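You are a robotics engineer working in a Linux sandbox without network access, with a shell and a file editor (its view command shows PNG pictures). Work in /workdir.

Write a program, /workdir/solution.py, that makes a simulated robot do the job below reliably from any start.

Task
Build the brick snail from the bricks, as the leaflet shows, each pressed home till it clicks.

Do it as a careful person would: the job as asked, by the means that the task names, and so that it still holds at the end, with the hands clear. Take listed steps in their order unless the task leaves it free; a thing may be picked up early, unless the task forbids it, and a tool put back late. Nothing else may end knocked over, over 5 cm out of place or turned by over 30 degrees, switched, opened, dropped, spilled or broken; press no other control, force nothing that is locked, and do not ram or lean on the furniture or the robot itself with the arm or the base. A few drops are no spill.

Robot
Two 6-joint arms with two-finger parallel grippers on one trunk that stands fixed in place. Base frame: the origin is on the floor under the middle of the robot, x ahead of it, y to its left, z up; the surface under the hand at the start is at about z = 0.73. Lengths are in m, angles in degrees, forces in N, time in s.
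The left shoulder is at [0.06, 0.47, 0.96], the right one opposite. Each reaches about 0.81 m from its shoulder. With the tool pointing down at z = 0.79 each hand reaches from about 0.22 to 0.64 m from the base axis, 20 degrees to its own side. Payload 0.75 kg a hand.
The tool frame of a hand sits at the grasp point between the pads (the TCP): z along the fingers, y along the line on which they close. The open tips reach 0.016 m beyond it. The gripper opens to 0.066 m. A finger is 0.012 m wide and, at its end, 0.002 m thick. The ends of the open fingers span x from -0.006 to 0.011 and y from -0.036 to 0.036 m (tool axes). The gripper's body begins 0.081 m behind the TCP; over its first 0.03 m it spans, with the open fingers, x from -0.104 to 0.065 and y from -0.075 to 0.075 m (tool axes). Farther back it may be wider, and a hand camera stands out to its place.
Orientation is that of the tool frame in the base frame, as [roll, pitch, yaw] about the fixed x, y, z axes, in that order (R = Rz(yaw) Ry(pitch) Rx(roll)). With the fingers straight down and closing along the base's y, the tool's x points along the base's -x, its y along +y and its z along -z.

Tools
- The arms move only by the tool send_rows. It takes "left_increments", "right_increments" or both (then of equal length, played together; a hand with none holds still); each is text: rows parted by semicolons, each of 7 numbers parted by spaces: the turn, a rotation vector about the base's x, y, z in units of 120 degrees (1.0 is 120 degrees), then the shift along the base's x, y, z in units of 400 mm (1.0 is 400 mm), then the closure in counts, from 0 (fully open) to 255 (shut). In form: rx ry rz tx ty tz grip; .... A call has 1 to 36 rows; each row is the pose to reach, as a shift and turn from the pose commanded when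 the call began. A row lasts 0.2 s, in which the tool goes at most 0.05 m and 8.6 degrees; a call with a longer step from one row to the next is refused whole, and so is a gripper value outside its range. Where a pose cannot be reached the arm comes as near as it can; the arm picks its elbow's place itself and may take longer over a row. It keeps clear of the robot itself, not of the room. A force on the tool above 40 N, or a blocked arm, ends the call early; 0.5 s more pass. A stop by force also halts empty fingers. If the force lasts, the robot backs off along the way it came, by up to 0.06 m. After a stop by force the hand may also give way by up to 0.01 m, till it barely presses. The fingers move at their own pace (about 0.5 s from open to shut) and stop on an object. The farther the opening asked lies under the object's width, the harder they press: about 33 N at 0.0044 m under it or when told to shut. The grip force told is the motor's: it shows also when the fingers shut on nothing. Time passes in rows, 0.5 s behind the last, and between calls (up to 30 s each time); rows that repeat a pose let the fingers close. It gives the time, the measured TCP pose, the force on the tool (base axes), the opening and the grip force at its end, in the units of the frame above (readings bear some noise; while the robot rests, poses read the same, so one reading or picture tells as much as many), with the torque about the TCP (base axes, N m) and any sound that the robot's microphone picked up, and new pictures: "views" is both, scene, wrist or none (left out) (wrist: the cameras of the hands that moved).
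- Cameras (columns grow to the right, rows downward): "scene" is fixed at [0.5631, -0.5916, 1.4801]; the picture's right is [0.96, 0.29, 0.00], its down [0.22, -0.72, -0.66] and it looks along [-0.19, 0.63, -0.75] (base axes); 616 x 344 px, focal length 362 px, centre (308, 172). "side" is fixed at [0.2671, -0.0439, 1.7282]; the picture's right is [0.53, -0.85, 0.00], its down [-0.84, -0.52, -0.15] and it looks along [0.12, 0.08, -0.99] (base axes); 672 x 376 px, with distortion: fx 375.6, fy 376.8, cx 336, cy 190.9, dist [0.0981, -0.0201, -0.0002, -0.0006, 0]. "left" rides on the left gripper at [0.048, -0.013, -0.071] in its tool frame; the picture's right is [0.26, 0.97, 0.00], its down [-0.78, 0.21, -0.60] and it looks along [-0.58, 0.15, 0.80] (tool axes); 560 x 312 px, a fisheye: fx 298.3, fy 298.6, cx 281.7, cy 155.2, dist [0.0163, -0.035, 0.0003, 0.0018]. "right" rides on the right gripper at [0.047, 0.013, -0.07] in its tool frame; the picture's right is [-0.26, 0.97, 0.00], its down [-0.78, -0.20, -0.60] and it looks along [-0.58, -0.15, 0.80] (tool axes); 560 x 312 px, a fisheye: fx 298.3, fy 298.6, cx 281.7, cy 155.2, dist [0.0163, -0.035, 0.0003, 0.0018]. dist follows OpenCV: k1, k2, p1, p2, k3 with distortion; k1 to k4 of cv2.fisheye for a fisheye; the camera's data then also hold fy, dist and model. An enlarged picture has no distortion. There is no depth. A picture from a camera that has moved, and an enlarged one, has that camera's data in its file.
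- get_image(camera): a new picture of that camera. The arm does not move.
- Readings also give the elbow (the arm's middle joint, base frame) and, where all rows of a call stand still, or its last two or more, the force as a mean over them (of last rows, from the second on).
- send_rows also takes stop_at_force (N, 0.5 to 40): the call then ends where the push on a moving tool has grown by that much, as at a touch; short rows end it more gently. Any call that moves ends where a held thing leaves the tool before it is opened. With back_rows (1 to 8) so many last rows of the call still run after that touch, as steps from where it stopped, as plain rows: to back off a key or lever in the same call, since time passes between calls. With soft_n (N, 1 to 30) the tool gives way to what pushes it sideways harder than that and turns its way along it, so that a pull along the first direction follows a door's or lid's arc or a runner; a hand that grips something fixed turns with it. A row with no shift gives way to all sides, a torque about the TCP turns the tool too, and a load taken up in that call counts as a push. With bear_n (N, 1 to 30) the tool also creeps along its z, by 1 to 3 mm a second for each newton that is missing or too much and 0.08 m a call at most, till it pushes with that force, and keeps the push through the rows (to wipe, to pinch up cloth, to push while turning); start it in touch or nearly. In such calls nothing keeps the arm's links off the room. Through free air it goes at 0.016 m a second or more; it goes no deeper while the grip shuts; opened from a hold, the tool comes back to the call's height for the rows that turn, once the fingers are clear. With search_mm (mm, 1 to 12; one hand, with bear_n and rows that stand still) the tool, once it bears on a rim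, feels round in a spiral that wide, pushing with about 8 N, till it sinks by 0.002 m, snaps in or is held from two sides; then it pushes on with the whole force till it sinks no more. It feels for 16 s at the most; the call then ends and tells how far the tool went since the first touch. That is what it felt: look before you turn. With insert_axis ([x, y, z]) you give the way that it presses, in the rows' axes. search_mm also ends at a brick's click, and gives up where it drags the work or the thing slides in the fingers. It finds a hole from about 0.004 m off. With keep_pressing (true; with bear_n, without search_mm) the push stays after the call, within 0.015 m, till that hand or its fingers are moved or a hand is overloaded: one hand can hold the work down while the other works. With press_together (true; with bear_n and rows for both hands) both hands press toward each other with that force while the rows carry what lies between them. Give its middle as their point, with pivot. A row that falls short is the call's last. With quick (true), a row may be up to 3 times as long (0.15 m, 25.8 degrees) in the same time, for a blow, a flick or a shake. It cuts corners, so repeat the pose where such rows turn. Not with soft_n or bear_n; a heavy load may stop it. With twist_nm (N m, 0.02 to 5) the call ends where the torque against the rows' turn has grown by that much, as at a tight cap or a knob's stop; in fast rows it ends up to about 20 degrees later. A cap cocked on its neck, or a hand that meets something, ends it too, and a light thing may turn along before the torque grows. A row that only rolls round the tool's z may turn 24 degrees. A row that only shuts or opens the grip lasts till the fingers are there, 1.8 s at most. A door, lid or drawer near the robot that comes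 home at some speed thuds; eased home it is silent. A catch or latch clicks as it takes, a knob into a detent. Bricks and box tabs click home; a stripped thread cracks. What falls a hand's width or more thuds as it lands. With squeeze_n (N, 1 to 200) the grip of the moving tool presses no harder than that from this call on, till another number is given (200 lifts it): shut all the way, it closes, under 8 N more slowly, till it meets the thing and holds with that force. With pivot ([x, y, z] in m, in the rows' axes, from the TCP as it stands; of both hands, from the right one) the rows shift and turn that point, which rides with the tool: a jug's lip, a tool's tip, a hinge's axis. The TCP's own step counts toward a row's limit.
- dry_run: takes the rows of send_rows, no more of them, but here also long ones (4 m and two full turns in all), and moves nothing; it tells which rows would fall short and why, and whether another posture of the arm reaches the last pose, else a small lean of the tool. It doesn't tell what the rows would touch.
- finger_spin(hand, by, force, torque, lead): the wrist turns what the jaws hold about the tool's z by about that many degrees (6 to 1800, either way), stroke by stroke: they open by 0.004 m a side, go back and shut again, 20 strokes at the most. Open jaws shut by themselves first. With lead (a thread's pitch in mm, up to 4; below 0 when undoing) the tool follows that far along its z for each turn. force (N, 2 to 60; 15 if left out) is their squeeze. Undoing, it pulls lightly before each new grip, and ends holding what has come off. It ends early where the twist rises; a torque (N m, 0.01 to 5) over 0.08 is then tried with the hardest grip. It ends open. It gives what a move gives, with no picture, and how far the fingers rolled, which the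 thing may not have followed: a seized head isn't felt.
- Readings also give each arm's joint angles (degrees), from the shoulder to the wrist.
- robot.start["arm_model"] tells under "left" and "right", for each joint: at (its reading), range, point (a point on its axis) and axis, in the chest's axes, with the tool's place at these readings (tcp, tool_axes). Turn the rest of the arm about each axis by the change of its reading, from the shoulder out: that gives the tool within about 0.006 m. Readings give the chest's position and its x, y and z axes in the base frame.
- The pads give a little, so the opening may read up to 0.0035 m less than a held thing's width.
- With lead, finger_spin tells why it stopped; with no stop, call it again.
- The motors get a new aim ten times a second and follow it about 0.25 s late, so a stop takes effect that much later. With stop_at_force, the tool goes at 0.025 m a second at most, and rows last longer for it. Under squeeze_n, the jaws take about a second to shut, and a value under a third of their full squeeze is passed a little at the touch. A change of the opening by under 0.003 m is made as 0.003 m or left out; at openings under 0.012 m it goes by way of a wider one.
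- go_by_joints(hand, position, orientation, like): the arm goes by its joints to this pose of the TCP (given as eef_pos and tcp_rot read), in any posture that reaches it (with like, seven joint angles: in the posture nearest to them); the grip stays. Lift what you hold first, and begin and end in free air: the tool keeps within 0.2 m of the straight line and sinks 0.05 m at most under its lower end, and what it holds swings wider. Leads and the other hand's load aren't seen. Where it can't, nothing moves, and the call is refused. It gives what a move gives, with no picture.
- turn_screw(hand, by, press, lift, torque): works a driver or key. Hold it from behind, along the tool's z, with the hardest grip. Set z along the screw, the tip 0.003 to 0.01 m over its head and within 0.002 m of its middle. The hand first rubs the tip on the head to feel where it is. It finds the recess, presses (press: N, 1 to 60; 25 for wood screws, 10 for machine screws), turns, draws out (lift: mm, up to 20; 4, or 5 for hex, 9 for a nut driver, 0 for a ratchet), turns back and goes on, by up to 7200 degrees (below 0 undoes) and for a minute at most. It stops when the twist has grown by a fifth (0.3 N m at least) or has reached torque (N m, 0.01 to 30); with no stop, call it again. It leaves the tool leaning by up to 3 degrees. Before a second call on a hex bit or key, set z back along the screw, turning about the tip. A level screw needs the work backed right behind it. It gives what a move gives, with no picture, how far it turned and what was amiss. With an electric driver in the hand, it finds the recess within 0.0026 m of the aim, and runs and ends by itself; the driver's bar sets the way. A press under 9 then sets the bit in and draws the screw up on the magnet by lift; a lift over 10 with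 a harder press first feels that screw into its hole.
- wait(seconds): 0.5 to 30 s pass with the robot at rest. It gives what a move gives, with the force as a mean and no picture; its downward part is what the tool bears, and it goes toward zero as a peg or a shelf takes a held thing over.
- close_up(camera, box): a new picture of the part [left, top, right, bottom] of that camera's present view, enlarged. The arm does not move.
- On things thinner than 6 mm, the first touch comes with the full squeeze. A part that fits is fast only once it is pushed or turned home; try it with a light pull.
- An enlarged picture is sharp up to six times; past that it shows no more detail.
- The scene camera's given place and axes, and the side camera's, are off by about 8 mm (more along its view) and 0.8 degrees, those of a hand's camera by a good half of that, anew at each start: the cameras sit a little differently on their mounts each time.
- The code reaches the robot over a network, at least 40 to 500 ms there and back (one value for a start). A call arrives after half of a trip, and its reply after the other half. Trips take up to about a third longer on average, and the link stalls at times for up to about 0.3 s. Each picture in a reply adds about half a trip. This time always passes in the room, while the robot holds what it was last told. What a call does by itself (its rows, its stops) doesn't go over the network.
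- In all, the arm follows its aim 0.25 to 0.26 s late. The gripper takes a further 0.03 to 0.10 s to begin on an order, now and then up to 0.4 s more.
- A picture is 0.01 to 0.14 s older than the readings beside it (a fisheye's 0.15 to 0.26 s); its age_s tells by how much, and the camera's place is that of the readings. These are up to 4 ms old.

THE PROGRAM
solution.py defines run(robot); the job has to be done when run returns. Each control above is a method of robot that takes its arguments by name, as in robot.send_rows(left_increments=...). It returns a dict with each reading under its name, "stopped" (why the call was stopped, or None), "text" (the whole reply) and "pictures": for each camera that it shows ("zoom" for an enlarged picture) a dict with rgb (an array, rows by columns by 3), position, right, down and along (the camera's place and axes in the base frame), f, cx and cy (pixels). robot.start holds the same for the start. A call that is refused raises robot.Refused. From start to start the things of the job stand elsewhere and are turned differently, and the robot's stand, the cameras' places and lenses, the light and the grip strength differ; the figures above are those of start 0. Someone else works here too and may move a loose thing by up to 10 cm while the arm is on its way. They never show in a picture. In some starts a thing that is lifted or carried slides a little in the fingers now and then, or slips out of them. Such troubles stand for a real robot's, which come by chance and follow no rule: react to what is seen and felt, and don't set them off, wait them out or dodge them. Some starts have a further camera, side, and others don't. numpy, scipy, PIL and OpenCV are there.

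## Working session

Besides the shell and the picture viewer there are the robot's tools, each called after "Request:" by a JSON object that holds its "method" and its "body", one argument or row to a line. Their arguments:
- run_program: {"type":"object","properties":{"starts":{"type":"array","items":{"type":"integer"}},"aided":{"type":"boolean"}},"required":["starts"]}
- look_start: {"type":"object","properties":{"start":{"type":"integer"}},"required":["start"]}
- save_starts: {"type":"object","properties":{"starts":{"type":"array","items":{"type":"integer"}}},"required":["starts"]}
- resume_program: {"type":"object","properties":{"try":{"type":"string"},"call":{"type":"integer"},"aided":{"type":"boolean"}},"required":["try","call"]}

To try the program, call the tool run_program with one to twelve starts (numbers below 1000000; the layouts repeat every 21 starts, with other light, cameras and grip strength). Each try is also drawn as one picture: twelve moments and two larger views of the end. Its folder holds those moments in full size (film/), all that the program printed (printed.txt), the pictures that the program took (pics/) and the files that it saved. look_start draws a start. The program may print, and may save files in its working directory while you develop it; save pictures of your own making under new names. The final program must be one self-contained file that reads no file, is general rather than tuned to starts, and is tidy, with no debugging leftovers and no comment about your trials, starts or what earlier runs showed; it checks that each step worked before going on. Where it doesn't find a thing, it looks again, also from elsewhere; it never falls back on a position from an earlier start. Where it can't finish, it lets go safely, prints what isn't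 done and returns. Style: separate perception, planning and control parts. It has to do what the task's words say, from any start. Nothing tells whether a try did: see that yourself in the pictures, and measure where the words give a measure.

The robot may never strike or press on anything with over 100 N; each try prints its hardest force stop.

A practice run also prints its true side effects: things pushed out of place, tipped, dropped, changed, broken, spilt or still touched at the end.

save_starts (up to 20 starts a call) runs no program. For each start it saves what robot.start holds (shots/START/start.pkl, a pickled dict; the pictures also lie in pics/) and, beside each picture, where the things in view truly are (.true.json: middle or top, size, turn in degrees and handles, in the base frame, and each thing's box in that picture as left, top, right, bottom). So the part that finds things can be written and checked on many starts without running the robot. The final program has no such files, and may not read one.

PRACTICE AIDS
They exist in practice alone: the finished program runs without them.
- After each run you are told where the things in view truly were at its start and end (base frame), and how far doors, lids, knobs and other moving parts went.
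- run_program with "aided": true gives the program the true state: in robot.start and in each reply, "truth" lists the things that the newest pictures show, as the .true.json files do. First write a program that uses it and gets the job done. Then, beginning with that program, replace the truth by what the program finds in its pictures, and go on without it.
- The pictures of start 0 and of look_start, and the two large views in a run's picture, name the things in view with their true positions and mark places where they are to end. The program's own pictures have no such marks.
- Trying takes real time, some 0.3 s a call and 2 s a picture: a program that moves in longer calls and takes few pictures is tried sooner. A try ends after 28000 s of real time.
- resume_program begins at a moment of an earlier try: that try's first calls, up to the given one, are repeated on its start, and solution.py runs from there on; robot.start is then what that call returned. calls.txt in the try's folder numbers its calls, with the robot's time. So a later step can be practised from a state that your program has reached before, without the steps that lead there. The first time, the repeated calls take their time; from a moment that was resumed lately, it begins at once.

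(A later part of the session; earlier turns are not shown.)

View /tmp/a.png

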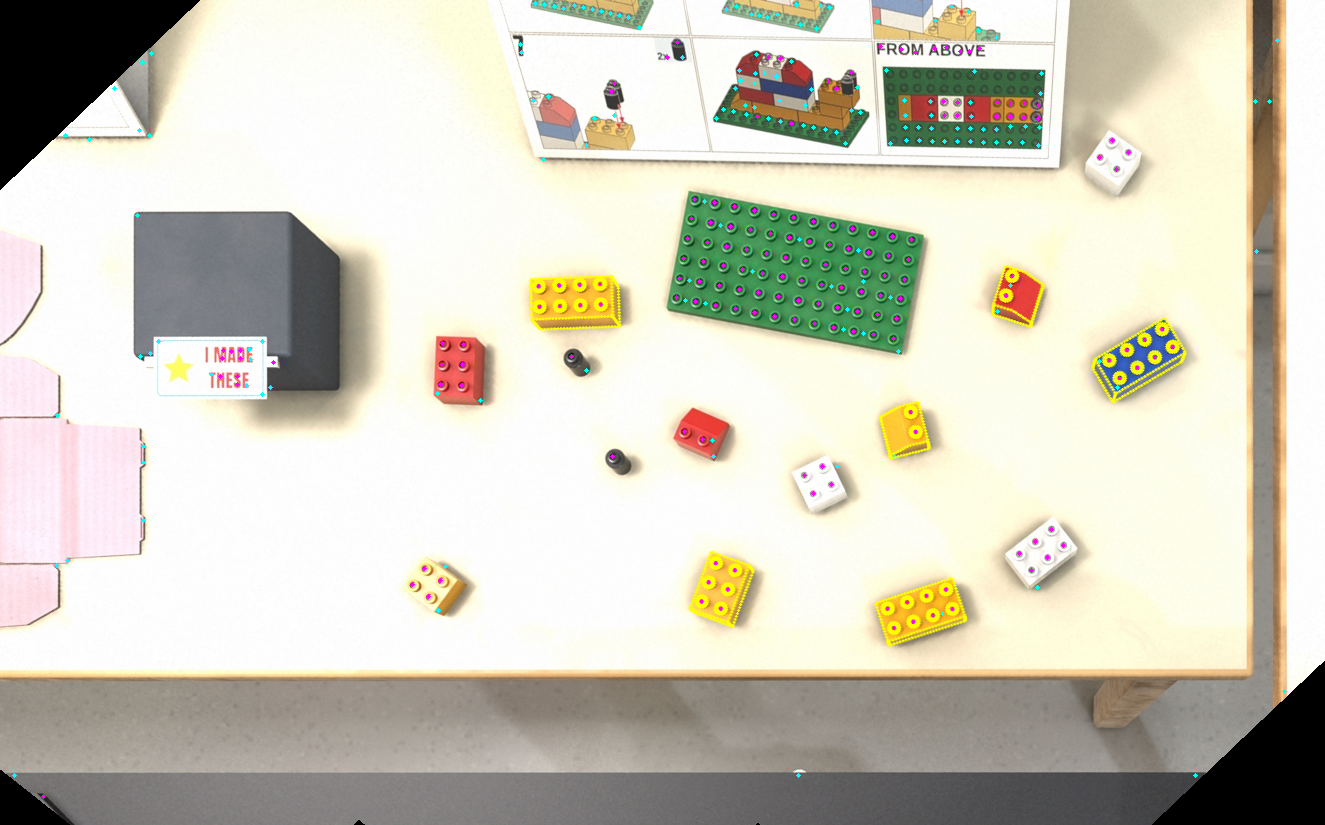

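```bash
cd /workdir && ls -la . src dev && wc -l src/* && cat dev/mk.sh && cat src/e_finding.py
```

```text
.:
total 116
drwxr-xr-x  9 agent agent  4096 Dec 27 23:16 .
drwxr-xr-x 22 root  root   4096 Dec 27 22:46 ..
drwxr-xr-x  2 agent agent  4096 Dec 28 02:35 __pycache__
drwxr-xr-x  2 agent agent  4096 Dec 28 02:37 dev
drwxr-xr-x  2 agent agent  4096 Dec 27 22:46 pics
drwxr-xr-x 51 agent agent  4096 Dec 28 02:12 runs
drwxr-xr-x 42 agent agent  4096 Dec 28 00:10 shots
-rw-r--r--  1 agent agent 80497 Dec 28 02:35 solution.py
drwxr-xr-x  2 agent agent  4096 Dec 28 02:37 src
drwxr-xr-x  3 agent agent  4096 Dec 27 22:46 start0

dev:
total 164
drwxr-xr-x 2 agent agent  4096 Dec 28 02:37 .
drwxr-xr-x 9 agent agent  4096 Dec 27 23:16 ..
-rw-r--r-- 1 agent agent  1756 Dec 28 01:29 aid.py
-rw-r--r-- 1 agent agent  1702 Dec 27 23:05 base0.py
-rw-r--r-- 1 agent agent  5376 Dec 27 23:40 base1.py
-rw-r--r-- 1 agent agent  2140 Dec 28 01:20 dbg.py
-rw-r--r-- 1 agent agent  2253 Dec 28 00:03 e_coll.py
-rw-r--r-- 1 agent agent   485 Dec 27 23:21 e_fing.py
-rw-r--r-- 1 agent agent  1636 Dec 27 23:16 e_fric.py
-rw-r--r-- 1 agent agent  1557 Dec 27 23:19 e_fric2.py
-rw-r--r-- 1 agent agent   825 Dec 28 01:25 e_id.py
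-rw-r--r-- 1 agent agent  1306 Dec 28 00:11 e_lock.py
-rw-r--r-- 1 agent agent   512 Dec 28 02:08 e_r3.py
-rw-r--r-- 1 agent agent  1086 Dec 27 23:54 e_rep.py
-rw-r--r-- 1 agent agent   556 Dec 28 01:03 e_round.py
-rw-r--r-- 1 agent agent  1779 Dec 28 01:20 e_round2.py
-rw-r--r-- 1 agent agent  2125 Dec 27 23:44 e_snap.py
-rw-r--r-- 1 agent agent 54601 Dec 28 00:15 layouts.pkl
-rwxr-xr-x 1 agent agent   165 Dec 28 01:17 lg.sh
-rw-r--r-- 1 agent agent  2881 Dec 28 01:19 lib.py
-rwxr-xr-x 1 agent agent   309 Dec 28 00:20 mk.sh
-rw-r--r-- 1 agent agent   555 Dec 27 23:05 mont.py
-rw-r--r-- 1 agent agent  1084 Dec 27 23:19 plot.py
-rw-r--r-- 1 agent agent  1391 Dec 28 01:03 simplan.py
-rw-r--r-- 1 agent agent  1221 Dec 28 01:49 stat.py
-rw-r--r-- 1 agent agent  2206 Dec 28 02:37 t_det.py

src:
total 108
drwxr-xr-x 2 agent agent  4096 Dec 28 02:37 .
drwxr-xr-x 9 agent agent  4096 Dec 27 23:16 ..
-rw-r--r-- 1 agent agent  2614 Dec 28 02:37 a_geometry.py
-rw-r--r-- 1 agent agent  6556 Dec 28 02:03 b_shapes.py
-rw-r--r-- 1 agent agent 12188 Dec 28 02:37 c_tracking.py
-rw-r--r-- 1 agent agent  6077 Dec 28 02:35 d_hand_eye.py
-rw-r--r-- 1 agent agent  7728 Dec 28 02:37 e_finding.py
-rw-r--r-- 1 agent agent  3576 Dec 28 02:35 f_kinematics.py
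-rw-r--r-- 1 agent agent 13744 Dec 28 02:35 g_plans.py
-rw-r--r-- 1 agent agent 12627 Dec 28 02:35 h_arm.py
-rw-r--r-- 1 agent agent 13890 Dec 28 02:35 i_hand.py
-rw-r--r-- 1 agent agent  5723 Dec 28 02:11 k_job.py
  105 src/a_geometry.py
  147 src/b_shapes.py
  234 src/c_tracking.py
  116 src/d_hand_eye.py
  149 src/e_finding.py
   70 src/f_kinematics.py
  261 src/g_plans.py
  243 src/h_arm.py
  272 src/i_hand.py
  141 src/k_job.py
 1738 total
#!/bin/bash
# usage: mk.sh [extra files]  -> solution.py = sources + debug helpers + extras ; mk.sh final -> clean
cd /workdir
if [ "$1" = final ]; then cat src/[a-y]_*.py | grep -v '#D$' > solution.py; else cat src/[a-y]_*.py dev/dbg.py "$@" > solution.py; fi
python3 -m py_compile solution.py && echo built


# ======================================================================================
# Perception: finding the plate, the bricks and the free table in a view from above.
# ======================================================================================

AREA_NEAR, AREA_FAR, AREA_SIDE = 0.14, 0.80, 0.53
GRAIN = 0.8 * MM
STUD_LEVEL = TABLE + BRICK_HEIGHT + STUD_HEIGHT

Sighting = namedtuple("Sighting", "piece score weight")


def zoom_boxes(view):
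    """Parts of a fixed camera's picture that cover the work area finely enough when enlarged."""
    grid = np.array(list(itertools.product(np.linspace(AREA_NEAR + 0.02, AREA_FAR - 0.02, 40),
                                           np.linspace(0.03 - AREA_SIDE, AREA_SIDE - 0.03, 60), [TABLE])))
    grid = grid[view.shows(view.pixels(grid), 0)]
    pixels, scales = view.pixels(grid), view.focal / np.linalg.norm(grid - view.frame[:3, 3], axis=1)
    boxes = []
    while len(pixels):
        first = pixels[:, 1].argmin()
        size, margin = np.minimum(view.size * GRAIN * scales[first], view.size), 15 * MM * scales[first]
        band = pixels[:, 1] < pixels[first, 1] + size[1] - 2 * margin
        low = np.clip(np.array([pixels[band, 0].min(), pixels[first, 1]]) - margin, 0, view.size - size)
        high = low + size
        done = ((pixels >= np.where(low > 0, low + margin - 1, -1))
                & (pixels <= np.where(high < view.size - 0.5, high - margin, np.inf))).all(1)
        boxes.append([round(value) for value in (*low, *high)])
        pixels, scales = pixels[~done], scales[~done]
    return boxes


def from_above(views):
    """Joins views from one place into the picture that a camera there would take looking straight down."""
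    eye = views[0].frame[:3, 3]
    size = round(2 * AREA_SIDE / GRAIN), round((AREA_FAR - AREA_NEAR) / GRAIN)
    top = View(dict(rgb=np.zeros((*size[::-1], 3)), position=eye, right=(0, -1, 0), down=(-1, 0, 0), along=-UP,
                    f=(eye[2] - TABLE) / GRAIN, cx=(AREA_SIDE - eye[1]) / GRAIN, cy=(AREA_FAR - eye[0]) / GRAIN))
    total = np.zeros((*size[::-1], 4), np.float32)
    for view in views:
        inside = np.pad(view.blocked[1:-1, 1:-1] == 0, 1).astype(np.uint8)
        weight = np.minimum(cv2.distanceTransform(inside, cv2.DIST_L2, 3), 25)[..., None]
        layers = np.concatenate([view.rgb * weight, weight], -1)
        total += cv2.warpPerspective(layers, np.linalg.inv(top.rays()) @ view.rays(), size)
    top.rgb = (total[..., :3] / np.maximum(total[..., 3:], 1e-3)).clip(0, 255).astype(np.uint8)
    top.blocked = cv2.dilate((total[..., 3] < 1).astype(np.uint8), np.ones((5, 5)))
    return top


def stud_spots(top):
    """Places in a view from above that look like a stud, the clearest first."""
    scale = top.focal / (top.frame[2, 3] - STUD_LEVEL)
    gx, gy = (slope.mean(2) for slope in top.slopes)
    response = np.zeros_like(gx)
    for angle in np.arange(16) * np.pi / 8:
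        cos, sin = np.float32([np.cos(angle), np.sin(angle)])
        across, sideways = gx * cos + gy * sin, np.abs(gy * cos - gx * sin)
        for radius, sign in ((STUD_INNER, 1), (STUD_OUTER, -1)):
            clean = np.maximum(sign * across - 0.7 * sideways - 0.004, 0)
            back = np.float32([[1, 0, -radius * scale * cos], [0, 1, -radius * scale * sin]])
            response += cv2.warpAffine(clean / (clean + 0.03), back, tuple(top.size)) / 32
    rows, columns = np.nonzero((response == cv2.dilate(response, np.ones((15, 15)))) & (response > 0.2) & (top.blocked == 0))
    order = np.argsort(-response[rows, columns])
    stud_spots.strength = response[rows, columns][order] #D
    return top.ground(np.c_[columns, rows][order], STUD_LEVEL)


def fit_level(view, bodies, guess, slack):
    """Refines the pose of a group that lies level on the table; the guess is in the base frame."""
    seen = inverse(view.frame) @ guess
    prior = seen, spread(seen, 10 * MM, 6 * MM, 0.7 * DEG, 8 * DEG)
    return refine(view, bodies, refine(view, bodies, seen, slack, prior).pose, 1 * MM, prior)


def on_the_table(view, frame):
    """The pose on the table that looks most like this pose in the camera's frame."""
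    found = view.frame @ frame
    return flat_pose(*view.ground(view.project(frame[:3, 3]), TABLE), yaw_of(found))


def best_turn(search, kind, step):
    yaws = np.arange(0, kind.symmetry, step) if kind.symmetry else [0]
    return max((search.best(kind.alone, flat_pose(*search.spot[:2], TABLE, yaw)) for yaw in yaws), key=lambda found: found[0])


def find_plate(top, spots, model):
    """Looks for the plate, with what is built on it, where studs are crowded. Returns its pose or None."""
    best = 0.0, None
    for _ in range(3):
        close = np.linalg.norm(spots[:, None] - spots, axis=2) < 70 * MM
        if len(spots) == 0 or close.sum(1).max() < 12:
            break
        crowd = close[close.sum(1).argmax()]
        middle = np.r_[spots[crowd, :2].mean(0), TABLE + PLATE_HEIGHT + 2 * MM]
        _, guess = best_turn(Search(top, middle, 70 * MM, 0.13, 1.2 * MM), PLATE, 1.5 * DEG)
        seen = fit_level(top, PLATE.alone, guess, 3 * MM).pose
        for twin in PLATE.twins():
            fit = fit_level(top, model, top.frame @ count_studs(top, model, seen @ twin, guess), 1 * MM)
            weight = evidence(top, model, fit.pose)
            log('    plate? %.2f %.0f' % (fit.score, weight), (top.frame @ fit.pose)[:3, 3]) #D
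            if fit.score > 0.5 and weight > best[0]:
                best = weight, on_the_table(top, fit.pose)
        if best[1] is not None:
            break
        spots = spots[~crowd]
    return best[1]


def colour_of(view, kind, frame):
    """The colour, of those that this kind comes in, that a brick at this pose in the camera's frame shows."""
    inner = (kind.corners - kind.corners.mean(0)) * 0.85 + kind.corners.mean(0)
    mask = np.zeros_like(view.blocked)
    cv2.fillConvexPoly(mask, cv2.convexHull(view.project(apply(frame, inner)).astype(np.int32)), 1)
    shades = view.log[(mask > 0) & (view.blocked == 0)]
    if len(shades) == 0:
        return None
    tints = shades - shades.mean(1, keepdims=True)
    vivid = np.linalg.norm(tints, axis=1)
    tint = np.median(tints[vivid >= np.median(vivid)], axis=0)
    colour_of.last = tint, np.median(shades) #D
    options = {place.colour for place in LEAFLET if place.kind is kind}
    return min(options, key=lambda colour: norm(tint - TINTS[colour]))


TINTS = dict(white=(0, 0, 0), black=(0, 0, 0), yellow=(0.6, 0.3, -0.9), red=(0.9, -0.45, -0.45), blue=(-0.5, -0.1, 0.6))


def find_bricks(top, spots):
    """Tries every kind of brick round each spot. What is found is blocked out of the view."""
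    found = []
    for spot in spots[:90]:
        for _ in range(2):
            if not top.shows(top.pixels(spot)):
                break
            search = Search(top, spot - 2 * MM * UP, 27 * MM, 62 * MM, GRAIN)
            fits = []
            for kind in (ROUND, TWO, SLOPE, THREE, FOUR):
                fit = fit_level(top, kind.alone, best_turn(search, kind, 3 * MM / kind.half[0] * 0.8)[1], 2.5 * MM)
                fits.append(((fit.score - 0.35) * fit.count, fit, kind))
            weight, fit, kind = max(fits, key=lambda option: option[0])
            find_bricks.all.append((spot, weight, fit, kind)) #D
            if fit.score < 0.5 or fit.stud_score < 0.4:
                break
            found.append(Sighting(Piece(colour_of(top, kind, fit.pose), kind, on_the_table(top, fit.pose)), fit.score, weight))
            find_bricks.tints.append(colour_of.last) #D
            top.block(apply(fit.pose, np.r_[kind.corners, kind.studs]), grow=2)
    return found
find_bricks.all = []; find_bricks.tints = [] #D
```

```bash
cd /workdir && cat src/a_geometry.py src/b_shapes.py
```

```text
"""Builds the brick snail of the leaflet with two soft arms, guided by the hand cameras."""
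import itertools
from collections import namedtuple
from dataclasses import dataclass
from functools import cached_property

import cv2
import numpy as np
from scipy.spatial import ConvexHull
from scipy.spatial.transform import Rotation

cv2.setNumThreads(1)

# ======================================================================================
# Geometry. Poses are 4x4 matrices; lengths are in metres, angles in radians.
# ======================================================================================

MM = 0.001
DEG = np.pi / 180
UP = np.array([0.0, 0.0, 1.0])
TABLE = 0.73


def pose(rotation=None, place=(0, 0, 0)):
    out = np.eye(4)
    if rotation is not None:
        out[:3, :3] = rotation
    out[:3, 3] = place
    return out


def turn(vector):
    return cv2.Rodrigues(np.array(vector, float))[0]


def turn_vector(rotation):
    return Rotation.from_matrix(rotation[:3, :3]).as_rotvec()


def shift(x=0.0, y=0.0, z=0.0):
    return pose(None, (x, y, z))


def flat_pose(x, y, z, yaw):
    return pose(turn(UP * yaw), (x, y, z))


def levelled(frame, z=TABLE):
    return flat_pose(frame[0, 3], frame[1, 3], z, yaw_of(frame))


def raised(frame, by):
    return shift(z=by) @ frame


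def inverse(frame):
    rotation = frame[:3, :3].T
    return pose(rotation, -rotation @ frame[:3, 3])


def apply(frame, points):
    return np.asarray(points) @ frame[:3, :3].T + frame[:3, 3]


def nudged(frame, step):
    """The frame after a shift and a turn about its own origin, both in the outer axes."""
    return pose(turn(step[3:]) @ frame[:3, :3], frame[:3, 3] + step[:3])


def difference(goal, frame):
    """The step for which nudged(frame, step) is goal."""
    return np.r_[goal[:3, 3] - frame[:3, 3], turn_vector(goal[:3, :3] @ frame[:3, :3].T)]


def yaw_of(frame):
    return np.arctan2(frame[1, 0] - frame[0, 1], frame[0, 0] + frame[1, 1])


def tilt_of(frame):
    return np.arccos(np.clip(frame[2, 2], -1, 1))


def apart(a, b):
    """The level distance between two poses."""
    return norm(a[:2, 3] - b[:2, 3])


def wrap(angle, period=2 * np.pi):
    return (angle + period / 2) % period - period / 2


def norm(vector):
    return float(np.linalg.norm(vector))


def unit(vectors):
    return vectors / (np.linalg.norm(vectors, axis=-1, keepdims=True) + 1e-12)


def covariance(across, upward, tilt, yaw):
    return np.diag(np.array([across, across, upward, tilt, tilt, yaw]) ** 2)


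def box_corners(low, high):
    return np.array(list(itertools.product(*zip(low, high))), float)


# ======================================================================================
# The parts. A part's frame is in the middle of its underside, x along it, z up.
# ======================================================================================

PITCH = 16 * MM
BRICK_HEIGHT = 19.2 * MM
PLATE_HEIGHT = 6.4 * MM
STUD_HEIGHT = 4.4 * MM
STUD_OUTER = 4.6 * MM
STUD_INNER = 2.95 * MM
SLOPE_LIP = 7.4 * MM
SEAM = 0.2 * MM
BEVEL = 0.15 * MM


class Shape:
    """A convex body with hollow studs on top, and points along the edges that show."""

    def __init__(self, corners, studs=(), spacing=2.5 * MM, rim_points=12):
        self.corners = np.array(corners, float)
        self.studs = np.array(studs, float).reshape(-1, 3)
        self.planes = self._planes()
        rows = self._body_edges(spacing) + self._stud_edges(rim_points)
        self.point, self.along, self.face_a, self.face_b, self.polarity = map(np.array, zip(*rows))
        self.on_stud = self.polarity != 0
        # Creases too blunt to show count only where they form the outline.
        self.sharp = self.on_stud | ((self.face_a * self.face_b).sum(1) < 0.8)

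    def _planes(self):
        planes = []
        for plane in ConvexHull(self.corners).equations:
            if not any(np.allclose(plane, other, atol=1e-6) for other in planes):
                planes.append(plane)
        return np.array(planes)

    def _body_edges(self, spacing):
        on_plane = np.abs(self.corners @ self.planes[:, :3].T + self.planes[:, 3]) < 1e-6
        rows = []
        for i, j in itertools.combinations(range(len(self.corners)), 2):
            faces = self.planes[on_plane[i] & on_plane[j], :3]
            if len(faces) == 2:
                start, span = self.corners[i], self.corners[j] - self.corners[i]
                count = max(1, round(norm(span) / spacing))
                rows += [(start + span * (k + 0.5) / count, unit(span), *faces, 0) for k in range(count)]
        return rows

    def _stud_edges(self, count):
        """A stud's rim is lighter than its hole and than the ground round it."""
        rows = []
        for stud, k in itertools.product(self.studs, range(count)):
            angle = 2 * np.pi * (k + 0.5) / count
            outward = np.array([np.cos(angle), np.sin(angle), 0])
            rows.append((stud + STUD_INNER * outward, np.cross(UP, outward), UP, UP, 1))
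            rows.append((stud + STUD_OUTER * outward, np.cross(UP, outward), UP, UP, -1))
        return rows

    def facing(self, eye):
        """Which edge points face an eye at this place, given in the shape's frame."""
        sight = eye - self.point
        a, b = (sight * self.face_a).sum(1) > 0, (sight * self.face_b).sum(1) > 0
        return np.where(self.sharp, a | b, a ^ b)

    def hides(self, eye, points, margin=0.0):
        """Which points lie behind the body as seen from the eye; all in the shape's frame."""
        gap = self.planes[:, :3] @ eye + self.planes[:, 3] - margin
        rate = (points - eye) @ self.planes[:, :3].T
        reach = -gap / np.where(np.abs(rate) < 1e-12, 1e-12, rate)
        enters = np.where(rate < 0, reach, 0).max(1)
        leaves = np.where(rate >= 0, reach, 1).min(1)
        return enters < np.minimum(leaves, 1)


class Kind(Shape):
    """One kind of part. Turned by a multiple of `symmetry` about z it looks the same."""

    def __init__(self, form, columns, rows=2, height=BRICK_HEIGHT):
        self.form, self.columns, self.height = form, columns, height
        self.half = np.array([columns, rows]) * PITCH / 2 - SEAM
        x, y = self.half
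        grid = [(PITCH * (i - (columns - 1) / 2), PITCH * (j - (rows - 1) / 2), height + STUD_HEIGHT)
                for i in range(columns) for j in range(rows)]
        self.sockets = np.array(grid) * (1, 1, 0)
        corners = box_corners((-x, -y, 0), (x, y, height))
        self.symmetry = np.pi / 2 if columns == rows else np.pi
        if form == "slope":
            outline = [(x, 0), (-x, 0), (-x, height), (0, height), (x, SLOPE_LIP)]
            corners = [(u, side, z) for u, z in outline for side in (-y, y)]
            grid = [stud for stud in grid if stud[0] < 0]
            self.symmetry = 2 * np.pi
        elif form == "round":
            angles = np.arange(20) * np.pi / 10
            corners = [((x - BEVEL) * np.cos(a), (x - BEVEL) * np.sin(a), z) for a in angles for z in (0, height)]
            self.symmetry = 0
        super().__init__(corners, grid, rim_points=8 if form == "plate" else 16)
        self.alone = [(self, np.eye(4))]

    def twins(self, steps=12):
        """The turns that leave the part looking the same."""
        return [flat_pose(0, 0, 0, yaw) for yaw in np.arange(0, 2 * np.pi - 1e-6, self.symmetry or 2 * np.pi / steps)]


PLATE = Kind("plate", 12, 6, PLATE_HEIGHT)
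TWO, THREE, FOUR = Kind("brick", 2), Kind("brick", 3), Kind("brick", 4)
SLOPE = Kind("slope", 2)
ROUND = Kind("round", 1, 1)


@dataclass(eq=False)
class Piece:
    colour: str
    kind: Kind
    pose: np.ndarray

    def matches(self, other):
        return self.colour == other.colour and self.kind is other.kind

    def __str__(self):
        size = "" if self.kind is ROUND else f"2x{self.kind.columns} "
        return f"{self.colour} {size}{self.kind.form}"


def seat(colour, kind, layer, column, row=2.5, yaw=0.0):
    """A brick's place in the plate's frame; `column` is the first one that it covers."""
    x, y = (column + (kind.columns - 1) / 2 - 5.5) * PITCH, (row - 2.5) * PITCH
    return Piece(colour, kind, flat_pose(x, y, PLATE_HEIGHT + layer * BRICK_HEIGHT, yaw))


# The leaflet's steps 2 to 7, one to a line. Step 1 is the bare plate.
LEAFLET = [
    seat("yellow", FOUR, 0, 7), seat("yellow", FOUR, 0, 3), seat("yellow", SLOPE, 0, 1, yaw=np.pi),
    seat("red", THREE, 1, 2), seat("white", THREE, 1, 5), seat("yellow", TWO, 1, 9),
    seat("blue", FOUR, 2, 4), seat("white", TWO, 2, 2),
    seat("red", SLOPE, 3, 2, yaw=np.pi), seat("white", TWO, 3, 4), seat("red", SLOPE, 3, 6),
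    seat("yellow", THREE, 2, 9),
    seat("black", ROUND, 3, 11, row=2), seat("black", ROUND, 3, 11, row=3),
]
HEAD = LEAFLET[11]


def footing(place):
    """The middle of the studs that a brick of the leaflet stands on, in the plate's frame."""
    studs = np.concatenate([PLATE.studs] + [apply(other.pose, other.kind.studs) for other in LEAFLET])
    sockets = apply(place.pose, place.kind.sockets)
    filled = np.linalg.norm(sockets[:, None] + UP * STUD_HEIGHT - studs, axis=2).min(1) < 1 * MM
    return sockets[filled].mean(0)
```

```bash
cd /workdir && cat src/c_tracking.py src/d_hand_eye.py
```

```text
# ======================================================================================
# Perception: fitting a known shape to the edges in a picture.
# ======================================================================================

GOOD_FIT = 0.56

Fit = namedtuple("Fit", "pose score stud_score count information")


class View:
    """An undistorted picture. `frame` is the camera's pose, as well as it is known."""

    def __init__(self, picture):
        self.rgb = np.ascontiguousarray(picture["rgb"][..., :3], np.uint8)
        self.focal = float(picture["f"])
        self.centre = np.array([picture["cx"], picture["cy"]]) - 0.5
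        axes = np.array([picture["right"], picture["down"], picture["along"]], float).T
        self.frame = pose(Rotation.from_matrix(axes).as_matrix(), picture["position"])
        self.size = np.array(self.rgb.shape[1::-1])
        self.blocked = np.zeros(self.rgb.shape[:2], np.uint8)

    @cached_property
    def log(self):
        return np.log(self.rgb.astype(np.float32) + 10)

    @cached_property
    def slopes(self):
        """The picture's gradients, as shares of the brightness round about."""
        level = cv2.GaussianBlur(self.rgb.astype(np.float32), (0, 0), 4) + 10
        return [slope / level for slope in gradients(self.rgb.astype(np.float32), 0.8)]

    def rays(self):
        """The matrix that turns a pixel (u, v, 1) into its direction in the base frame."""
        return self.frame[:3, :3] @ np.c_[np.eye(3, 2), np.r_[-self.centre, self.focal]]

    def project(self, points):
        """Pixels of points that are given in the camera's frame."""
        return points[..., :2] / np.maximum(points[..., 2:], 1e-4) * self.focal + self.centre

    def pixels(self, points):
        return self.project(apply(inverse(self.frame), points))

    def ground(self, pixels, height):
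        """Where the rays through these pixels meet the level plane at this height."""
        flat = (np.asarray(pixels, float) - self.centre) / self.focal
        rays = np.concatenate([flat, np.ones_like(flat[..., :1])], -1) @ self.frame[:3, :3].T
        return self.frame[:3, 3] + rays * (height - self.frame[2, 3]) / np.minimum(rays[..., 2:], -1e-3)

    def shows(self, pixels, border=3):
        inside = ((pixels > border) & (pixels < self.size - 1 - border)).all(-1)
        index = np.clip(np.rint(pixels), 0, self.size - 1).astype(int)
        return inside & (self.blocked[index[..., 1], index[..., 0]] == 0)

    def block(self, corners, grow=0):
        """Marks the outline of a convex body, given in the camera's frame, as out of sight."""
        outline = cv2.convexHull(np.clip(self.project(corners), -2e4, 2e4).astype(np.int32))
        cv2.fillConvexPoly(self.blocked, outline, 1)
        if grow:
            cv2.polylines(self.blocked, [outline], True, 1, 2 * grow)


def gradients(image, blur):
    soft = cv2.GaussianBlur(image, (0, 0), blur)
    return [cv2.Sobel(soft, cv2.CV_32F, *order, scale=0.125) for order in ((1, 0), (0, 1))]


def lookup(image, pixels):
    pixels = pixels.astype(np.float32)
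    return cv2.remap(image, pixels[..., 0], pixels[..., 1], cv2.INTER_LINEAR, borderMode=cv2.BORDER_REPLICATE)


Edges = namedtuple("Edges", "point along polarity")


def edges_in_sight(view, bodies, frame, screens=()):
    """Edge points of a rigid group of (shape, pose) at `frame` in the camera's frame.

    `screens` are further (shape, pose in the camera's frame) that may hide them.
    """
    placed = [(shape, frame @ place) for shape, place in bodies]
    found = []
    for k, ((shape, place), (_, seen)) in enumerate(zip(bodies, placed)):
        keep = np.flatnonzero(shape.facing(inverse(seen)[:3, 3]))
        points = apply(seen, shape.point[keep])
        free = view.shows(view.project(points)) & (points[:, 2] > 0.01)
        keep, points = keep[free], points[free]
        others = [(other, -0.3 * MM) for other in placed[:k] + placed[k + 1:]] + [(s, 1.5 * MM) for s in screens]
        for (other, at), margin in others:
            back = inverse(at)
            free = ~other.hides(back[:3, 3], apply(back, points), margin)
            keep, points = keep[free], points[free]
        found.append((apply(place, shape.point[keep]), shape.along[keep] @ place[:3, :3].T, shape.polarity[keep]))
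    return Edges(*map(np.concatenate, zip(*found)))


def edge_normals(view, points, along):
    """Pixels of edge points and the unit normals there; on a stud's rim they point outward."""
    pixels = view.project(points)
    tangent = unit(view.project(points + 1e-4 * along) - pixels)
    return pixels, np.c_[-tangent[:, 1], tangent[:, 0]]


def edge_candidates(view, pixels, normals, polarity, reach, count=4):
    """The strongest edges along each normal: their offsets in pixels and their weights."""
    steps = np.arange(-int(reach) - 2, int(reach) + 3)
    spots = pixels[:, None] + steps[None, :, None] * normals[:, None]
    gx, gy = (lookup(slope, spots) for slope in view.slopes)
    nx, ny = normals[:, 0, None, None], normals[:, 1, None, None]
    across, sideways = gx * nx + gy * ny, gy * nx - gx * ny
    signed = across.mean(2) * polarity[:, None]
    strength = np.where(polarity[:, None] != 0, signed, np.sqrt((across ** 2).mean(2)))
    clean = strength - 1.2 * np.sqrt((sideways ** 2).mean(2))
    before, at, after = strength[:, :-2], strength[:, 1:-1], strength[:, 2:]
    peak = np.where((at > before) & (at >= after), np.maximum(clean[:, 1:-1] - 0.004, 0), 0)
    offset = steps[1:-1] + 0.5 * (before - after) / np.minimum(before + after - 2 * at, -1e-6)
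    best = np.argsort(-peak, axis=1)[:, :count]
    peak = np.take_along_axis(peak, best, 1)
    return np.where(peak > 0, np.take_along_axis(offset, best, 1), 0), peak / (peak + 0.03)


def edge_support(gaps, weights, width):
    """For each edge point, from 0 to 1: how clearly the picture has an edge there."""
    return (np.sqrt(weights) * np.exp(-0.5 * (gaps / (1.5 * width)) ** 2)).max(1)


def spread(frame, across=30 * MM, upward=30 * MM, tilt=15 * DEG, yaw=30 * DEG):
    """Information matrix of a guess at `frame`, from how far it may be off in its own axes."""
    axes = np.kron(np.eye(2), frame[:3, :3])
    return axes @ np.diag(np.array([across, across, upward, tilt, tilt, yaw]) ** -2.0) @ axes.T


def refine(view, bodies, frame, slack=2 * MM, prior=None, screens=()):
    """Moves a rigid group, in the camera's frame, until its edges lie on those in the picture."""
    anchor, stiffness = prior or (frame, spread(frame))
    information = np.zeros((6, 6))
    edges = edges_in_sight(view, bodies, frame, screens)
    if len(edges.point) < 12:
        return Fit(frame, 0.0, 0.0, 0, information)
    scale = view.focal / np.median(apply(frame, edges.point)[:, 2])
    finest = max(0.7, 0.12 * MM * scale)
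    for width in np.geomspace(max(slack * scale / 2, finest), finest, 4):
        pixels, normals = edge_normals(view, apply(frame, edges.point), edges.along @ frame[:3, :3].T)
        offsets, weights = edge_candidates(view, pixels, normals, edges.polarity, 2.5 * width + 1)
        for _ in range(4):
            points = apply(frame, edges.point)
            gaps = offsets - ((view.project(points) - pixels) * normals).sum(1)[:, None]
            belief = weights * np.exp(-0.5 * (gaps / width) ** 2)
            share = belief / (belief.sum(1, keepdims=True) + 0.15)
            depth = points[:, 2:]
            pull = np.c_[normals, -(normals * points[:, :2]).sum(1, keepdims=True) / depth] * view.focal / depth
            jacobian = np.c_[pull, np.cross(points - frame[:3, 3], pull)] / (2 * width)
            information = jacobian.T @ (jacobian * share.sum(1, keepdims=True))
            push = jacobian.T @ (share * gaps).sum(1) / (2 * width) + stiffness @ difference(anchor, frame)
            frame = nudged(frame, np.linalg.solve(information + stiffness, push))
    support = edge_support(gaps, weights, finest)
    holes = edges.polarity > 0
    return Fit(frame, support.mean(), support[holes].mean() if holes.any() else 0.0, len(support), information)


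def evidence(view, bodies, frame, screens=()):
    """How much the picture speaks for a group at exactly this pose in the camera's frame."""
    edges = edges_in_sight(view, bodies, frame, screens)
    if len(edges.point) < 12:
        return 0.0
    points = apply(frame, edges.point)
    width = max(0.8, 0.15 * MM * view.focal / np.median(points[:, 2]))
    pixels, normals = edge_normals(view, points, edges.along @ frame[:3, :3].T)
    return (edge_support(*edge_candidates(view, pixels, normals, edges.polarity, 3 * width), width) - 0.38).sum()


def count_studs(view, bodies, frame, guess, screens=()):
    """A plate fits nearly as well some studs further on. Returns the one of these poses that fits best."""
    def merit(other):
        return evidence(view, bodies, other, screens) - apart(view.frame @ other, guess) / (4 * MM)

    while True:
        steps = itertools.product((-PITCH, 0, PITCH), repeat=2)
        best = max((frame @ shift(*step) for step in steps), key=merit)
        if np.allclose(best, frame):
            return frame
        frame = best


class Search:
    """Slides shapes over a top view of the picture round one spot, to find where their edges fit."""

    BINS = 16

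    def __init__(self, view, spot, radius, extent, grain):
        self.view, self.spot, self.grain = view, np.array(spot, float), grain
        self.steps = int(radius / grain) + 1
        self.middle = self.steps + int(extent / grain) + 2
        ticks = np.arange(-2 * self.middle, 2 * self.middle + 2) * grain / 2 - grain / 4
        grid = np.stack([*np.meshgrid(ticks, ticks), np.zeros((len(ticks),) * 2)], -1)
        pixels = view.pixels(grid + self.spot)
        top = cv2.resize(lookup(view.log, pixels), None, fx=0.5, fy=0.5, interpolation=cv2.INTER_AREA)
        self.maps = self._responses(top, view.shows(pixels[::2, ::2]))

    def _responses(self, top, valid):
        """For each direction: how much like a rim (signed) and like any edge each pixel is."""
        gx, gy = gradients(top, 0.6)
        maps = np.empty((2, self.BINS, *valid.shape), np.float32)
        for k in range(self.BINS // 2):
            cos, sin = np.float32([np.cos(2 * np.pi * k / self.BINS), np.sin(2 * np.pi * k / self.BINS)])
            across = gx * cos + gy * sin
            penalty = 0.7 * np.sqrt(((gy * cos - gx * sin) ** 2).mean(2)) + 0.004
            rise, size = across.mean(2), np.sqrt((across ** 2).mean(2))
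            for slot, raw in (((1, k), rise), ((1, k + self.BINS // 2), -rise), ((0, k), size)):
                raw = np.maximum(raw - penalty, 0)
                maps[slot] = cv2.GaussianBlur(np.where(valid, raw / (raw + 0.05), np.float32(0.15)), (0, 0), 0.7)
            maps[0, k + self.BINS // 2] = maps[0, k]
        return maps

    def best(self, bodies, frame, screens=(), most=260):
        """The best level shift of a group that is guessed at `frame` (base frame): score and pose."""
        view = self.view
        seen = inverse(view.frame) @ frame
        edges = edges_in_sight(view, bodies, seen, screens)
        if len(edges.point) < 12:
            return 0.0, frame
        pick = np.random.default_rng(0).permutation(len(edges.point))[:most]
        points, along, polarity = (field[pick] for field in edges)
        start, ahead = (view.ground(view.project(apply(seen, p)), self.spot[2]) for p in (points, points + 1e-4 * along))
        angle = np.arctan2(*(ahead - start)[:, 1::-1].T) - np.pi / 2 + np.pi * (polarity < 0)
        bins = np.rint(angle / (2 * np.pi) * self.BINS).astype(int) % self.BINS
        cells = np.rint((start - self.spot)[:, :2] / self.grain).astype(int) + self.middle - self.steps
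        width = 2 * self.steps + 1
        total = np.zeros((width, width), np.float32)
        for (u, v), k, signed in zip(np.clip(cells, 0, 2 * (self.middle - self.steps)), bins, polarity != 0):
            total += self.maps[int(signed), k, v:v + width, u:u + width]
        v, u = np.unravel_index(total.argmax(), total.shape)
        return total[v, u] / len(bins), shift((u - self.steps) * self.grain, (v - self.steps) * self.grain) @ frame


# ======================================================================================
# Perception: the hand in its own camera.
# ======================================================================================

FINGER_TIP = 16 * MM
FINGER_WEDGE = MM * np.array([(5.2, 0, 16), (-5.2, 0, 16), (-24.8, 5.3, -40), (-24.8, 26.1, -40), (16.2, 26.1, -40)])
FINGER_KNUCKLE = MM * np.array([(13.9 + 11.6 * np.cos(a), y, -52.2 + 11.6 * np.sin(a))
                                for a in np.arange(12) * np.pi / 6 for y in (4.4, 23.6)])
FINGER_ROOT = MM * box_corners((-25, 3, -58), (10, 27, -40))


def on_fingers(points, opening):
    """Points of one finger, placed on both, in the tool's frame."""
    return [(points + (0, opening / 2, 0)) * (1, side, 1) for side in (1, -1)]


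def block_fingers(view, mount, opening):
    for part in (FINGER_WEDGE, FINGER_KNUCKLE, FINGER_ROOT):
        for corners in on_fingers(part, opening):
            view.block(apply(inverse(mount), corners), grow=3)


def finger_outline(view, mount, opening):
    """Points on the outline of the finger ends (camera frame) and the outward normals in the picture."""
    points, normals = [], []
    for corners in on_fingers(FINGER_WEDGE, opening):
        corners = apply(inverse(mount), corners)
        pixels = view.project(corners)
        ring = ConvexHull(pixels).vertices
        for i, j in zip(ring, np.roll(ring, -1)):
            if min(i, j) < 2:
                i, j = sorted((i, j))
                normal = unit(pixels[j] - pixels[i])[::-1] * (1, -1)
                normal *= np.sign(normal @ (pixels[i] - pixels.mean(0)))
                for share in np.linspace(0.1, 0.9, 10) if j < 2 else np.linspace(0.02, 0.4, 20):
                    points.append(corners[i] + share * (corners[j] - corners[i]))
                    normals.append(normal)
    return np.array(points), np.array(normals)


def fit_mount(views, mount, opening):
    """The camera's true place on the hand, from the outline of the dark fingers, and how well the worse one fits.

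    Of views from several places the brightest pixels are taken, so that dark things behind drop out.
    """
    view = views[0]
    grey = np.max([other.rgb.mean(2) for other in views], axis=0).astype(np.float32)
    grey /= np.median(grey[:len(grey) // 2])
    for step, blur in ((2.5 * MM, 3.5), (0.6 * MM, 1.5), (0.15 * MM, 0.8)):
        points, normals = finger_outline(view, mount, opening)
        offsets = np.array(list(itertools.product(range(-9, 10), repeat=3))) * step
        pixels = view.project(points - offsets[:, None])
        gx, gy = (lookup(slope, pixels) for slope in gradients(grey, blur))
        rise = gx * normals[:, 0] + gy * normals[:, 1] - np.abs(gy * normals[:, 0] - gx * normals[:, 1])
        scores = rise / (np.abs(rise) + 0.1 / blur)
        best = scores.mean(1).argmax()
        mount = mount @ shift(*offsets[best])
    return mount, min(half.mean() for half in np.array_split(scores[best], 2))


def between_the_pads(seen, kind):
    """The pose in the tool's frame that a part takes when the pads shut on it."""
    if kind is PLATE:
        return seen
    if kind is ROUND:
        across = unit(np.array([0, 1, 0]) - seen[1, 2] * seen[:3, 2])
    else:
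        across = max((sign * axis for axis in seen[:3, :3].T for sign in (1, -1)), key=lambda axis: axis[1])
    middle = apply(seen, UP * kind.height / 2)
    return shift(middle[0], 0, middle[2]) @ pose(turn(np.cross(across, (0, 1, 0)))) @ shift(*-middle) @ seen


def fit_held(view, kind, mount, held, expected):
    """Fits a brick in the fingers. If it has slid, other places along the pads are tried."""
    def attempt(guess):
        start = inverse(mount) @ guess
        prior = start, spread(start, 3 * MM, 3 * MM, 3 * DEG, 3 * DEG)
        return refine(view, kind.alone, refine(view, kind.alone, start, 2.5 * MM, prior).pose, 0.7 * MM, prior)

    best = attempt(held)
    if best.score < max(expected, 0.5):
        slides = itertools.product((-6, -3, 0, 3, 6), (-3, 0, 3, 6), (-20, -10, 0, 10, 20))
        others = [attempt(pose(turn((0, tilt * DEG, 0)), (x * MM, 0, z * MM)) @ held) for x, z, tilt in slides]
        better = [fit for fit in others if fit.score > best.score + 0.04]
        best = max([best] + better, key=lambda fit: (fit.score - 0.3) * fit.count)
    return best


def offset_from(target, brick, kind):
    """How far the worst stud of a brick is off to the side of its target, and how high the brick stands."""
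    relative = inverse(target) @ brick
    return np.linalg.norm((apply(relative, kind.sockets) - kind.sockets)[:, :2], axis=1).max(), relative[2, 3]


def hangs_on(view, model, brick, target, screens):
    """Whether the plate has come up with a brick that was lifted off `target`; poses in the camera's frame."""
    tilts = [(0, 0, 0), (4, 0, 0), (-4, 0, 0), (0, 4, 0), (0, -4, 0)]
    guesses = [brick @ pose(turn(np.array(tilt) * DEG), -3 * MM * UP) @ inverse(target) for tilt in tilts]
    fit = max((refine(view, model, guess, 3 * MM, screens=screens) for guess in guesses), key=lambda fit: fit.score)
    log('    hang? %.2f' % fit.score, fmt(difference(inverse(fit.pose) @ brick, target))) #D
    return fit.score > 0.5 and norm(difference(brick, fit.pose @ target)[:3]) < 6 * MM


def misfit(view, model, plate, place):
    """How far a built brick stands above its place, with the plate at this pose in the camera's frame."""
    screens = [(kind, plate @ at) for kind, at in model if at is not place.pose]
    fits = []
    for rise in np.arange(0, 4.6, 1.5) * MM:
        guess = plate @ raised(place.pose, rise)
        prior = guess, spread(guess, 0.4 * MM, 2 * MM, 1.5 * DEG, 0.5 * DEG)
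        fits.append(refine(view, place.kind.alone, guess, 0.8 * MM, prior, screens))
    fit = max(fits, key=lambda fit: fit.score)
    log('    misfit', place, '%.2f n%d' % (fit.score, fit.count), fmt(difference(inverse(plate) @ fit.pose, place.pose))) #D
    return apply(inverse(plate @ place.pose) @ fit.pose, place.kind.sockets)[:, 2].max() if fit.score > 0.5 else np.inf
```

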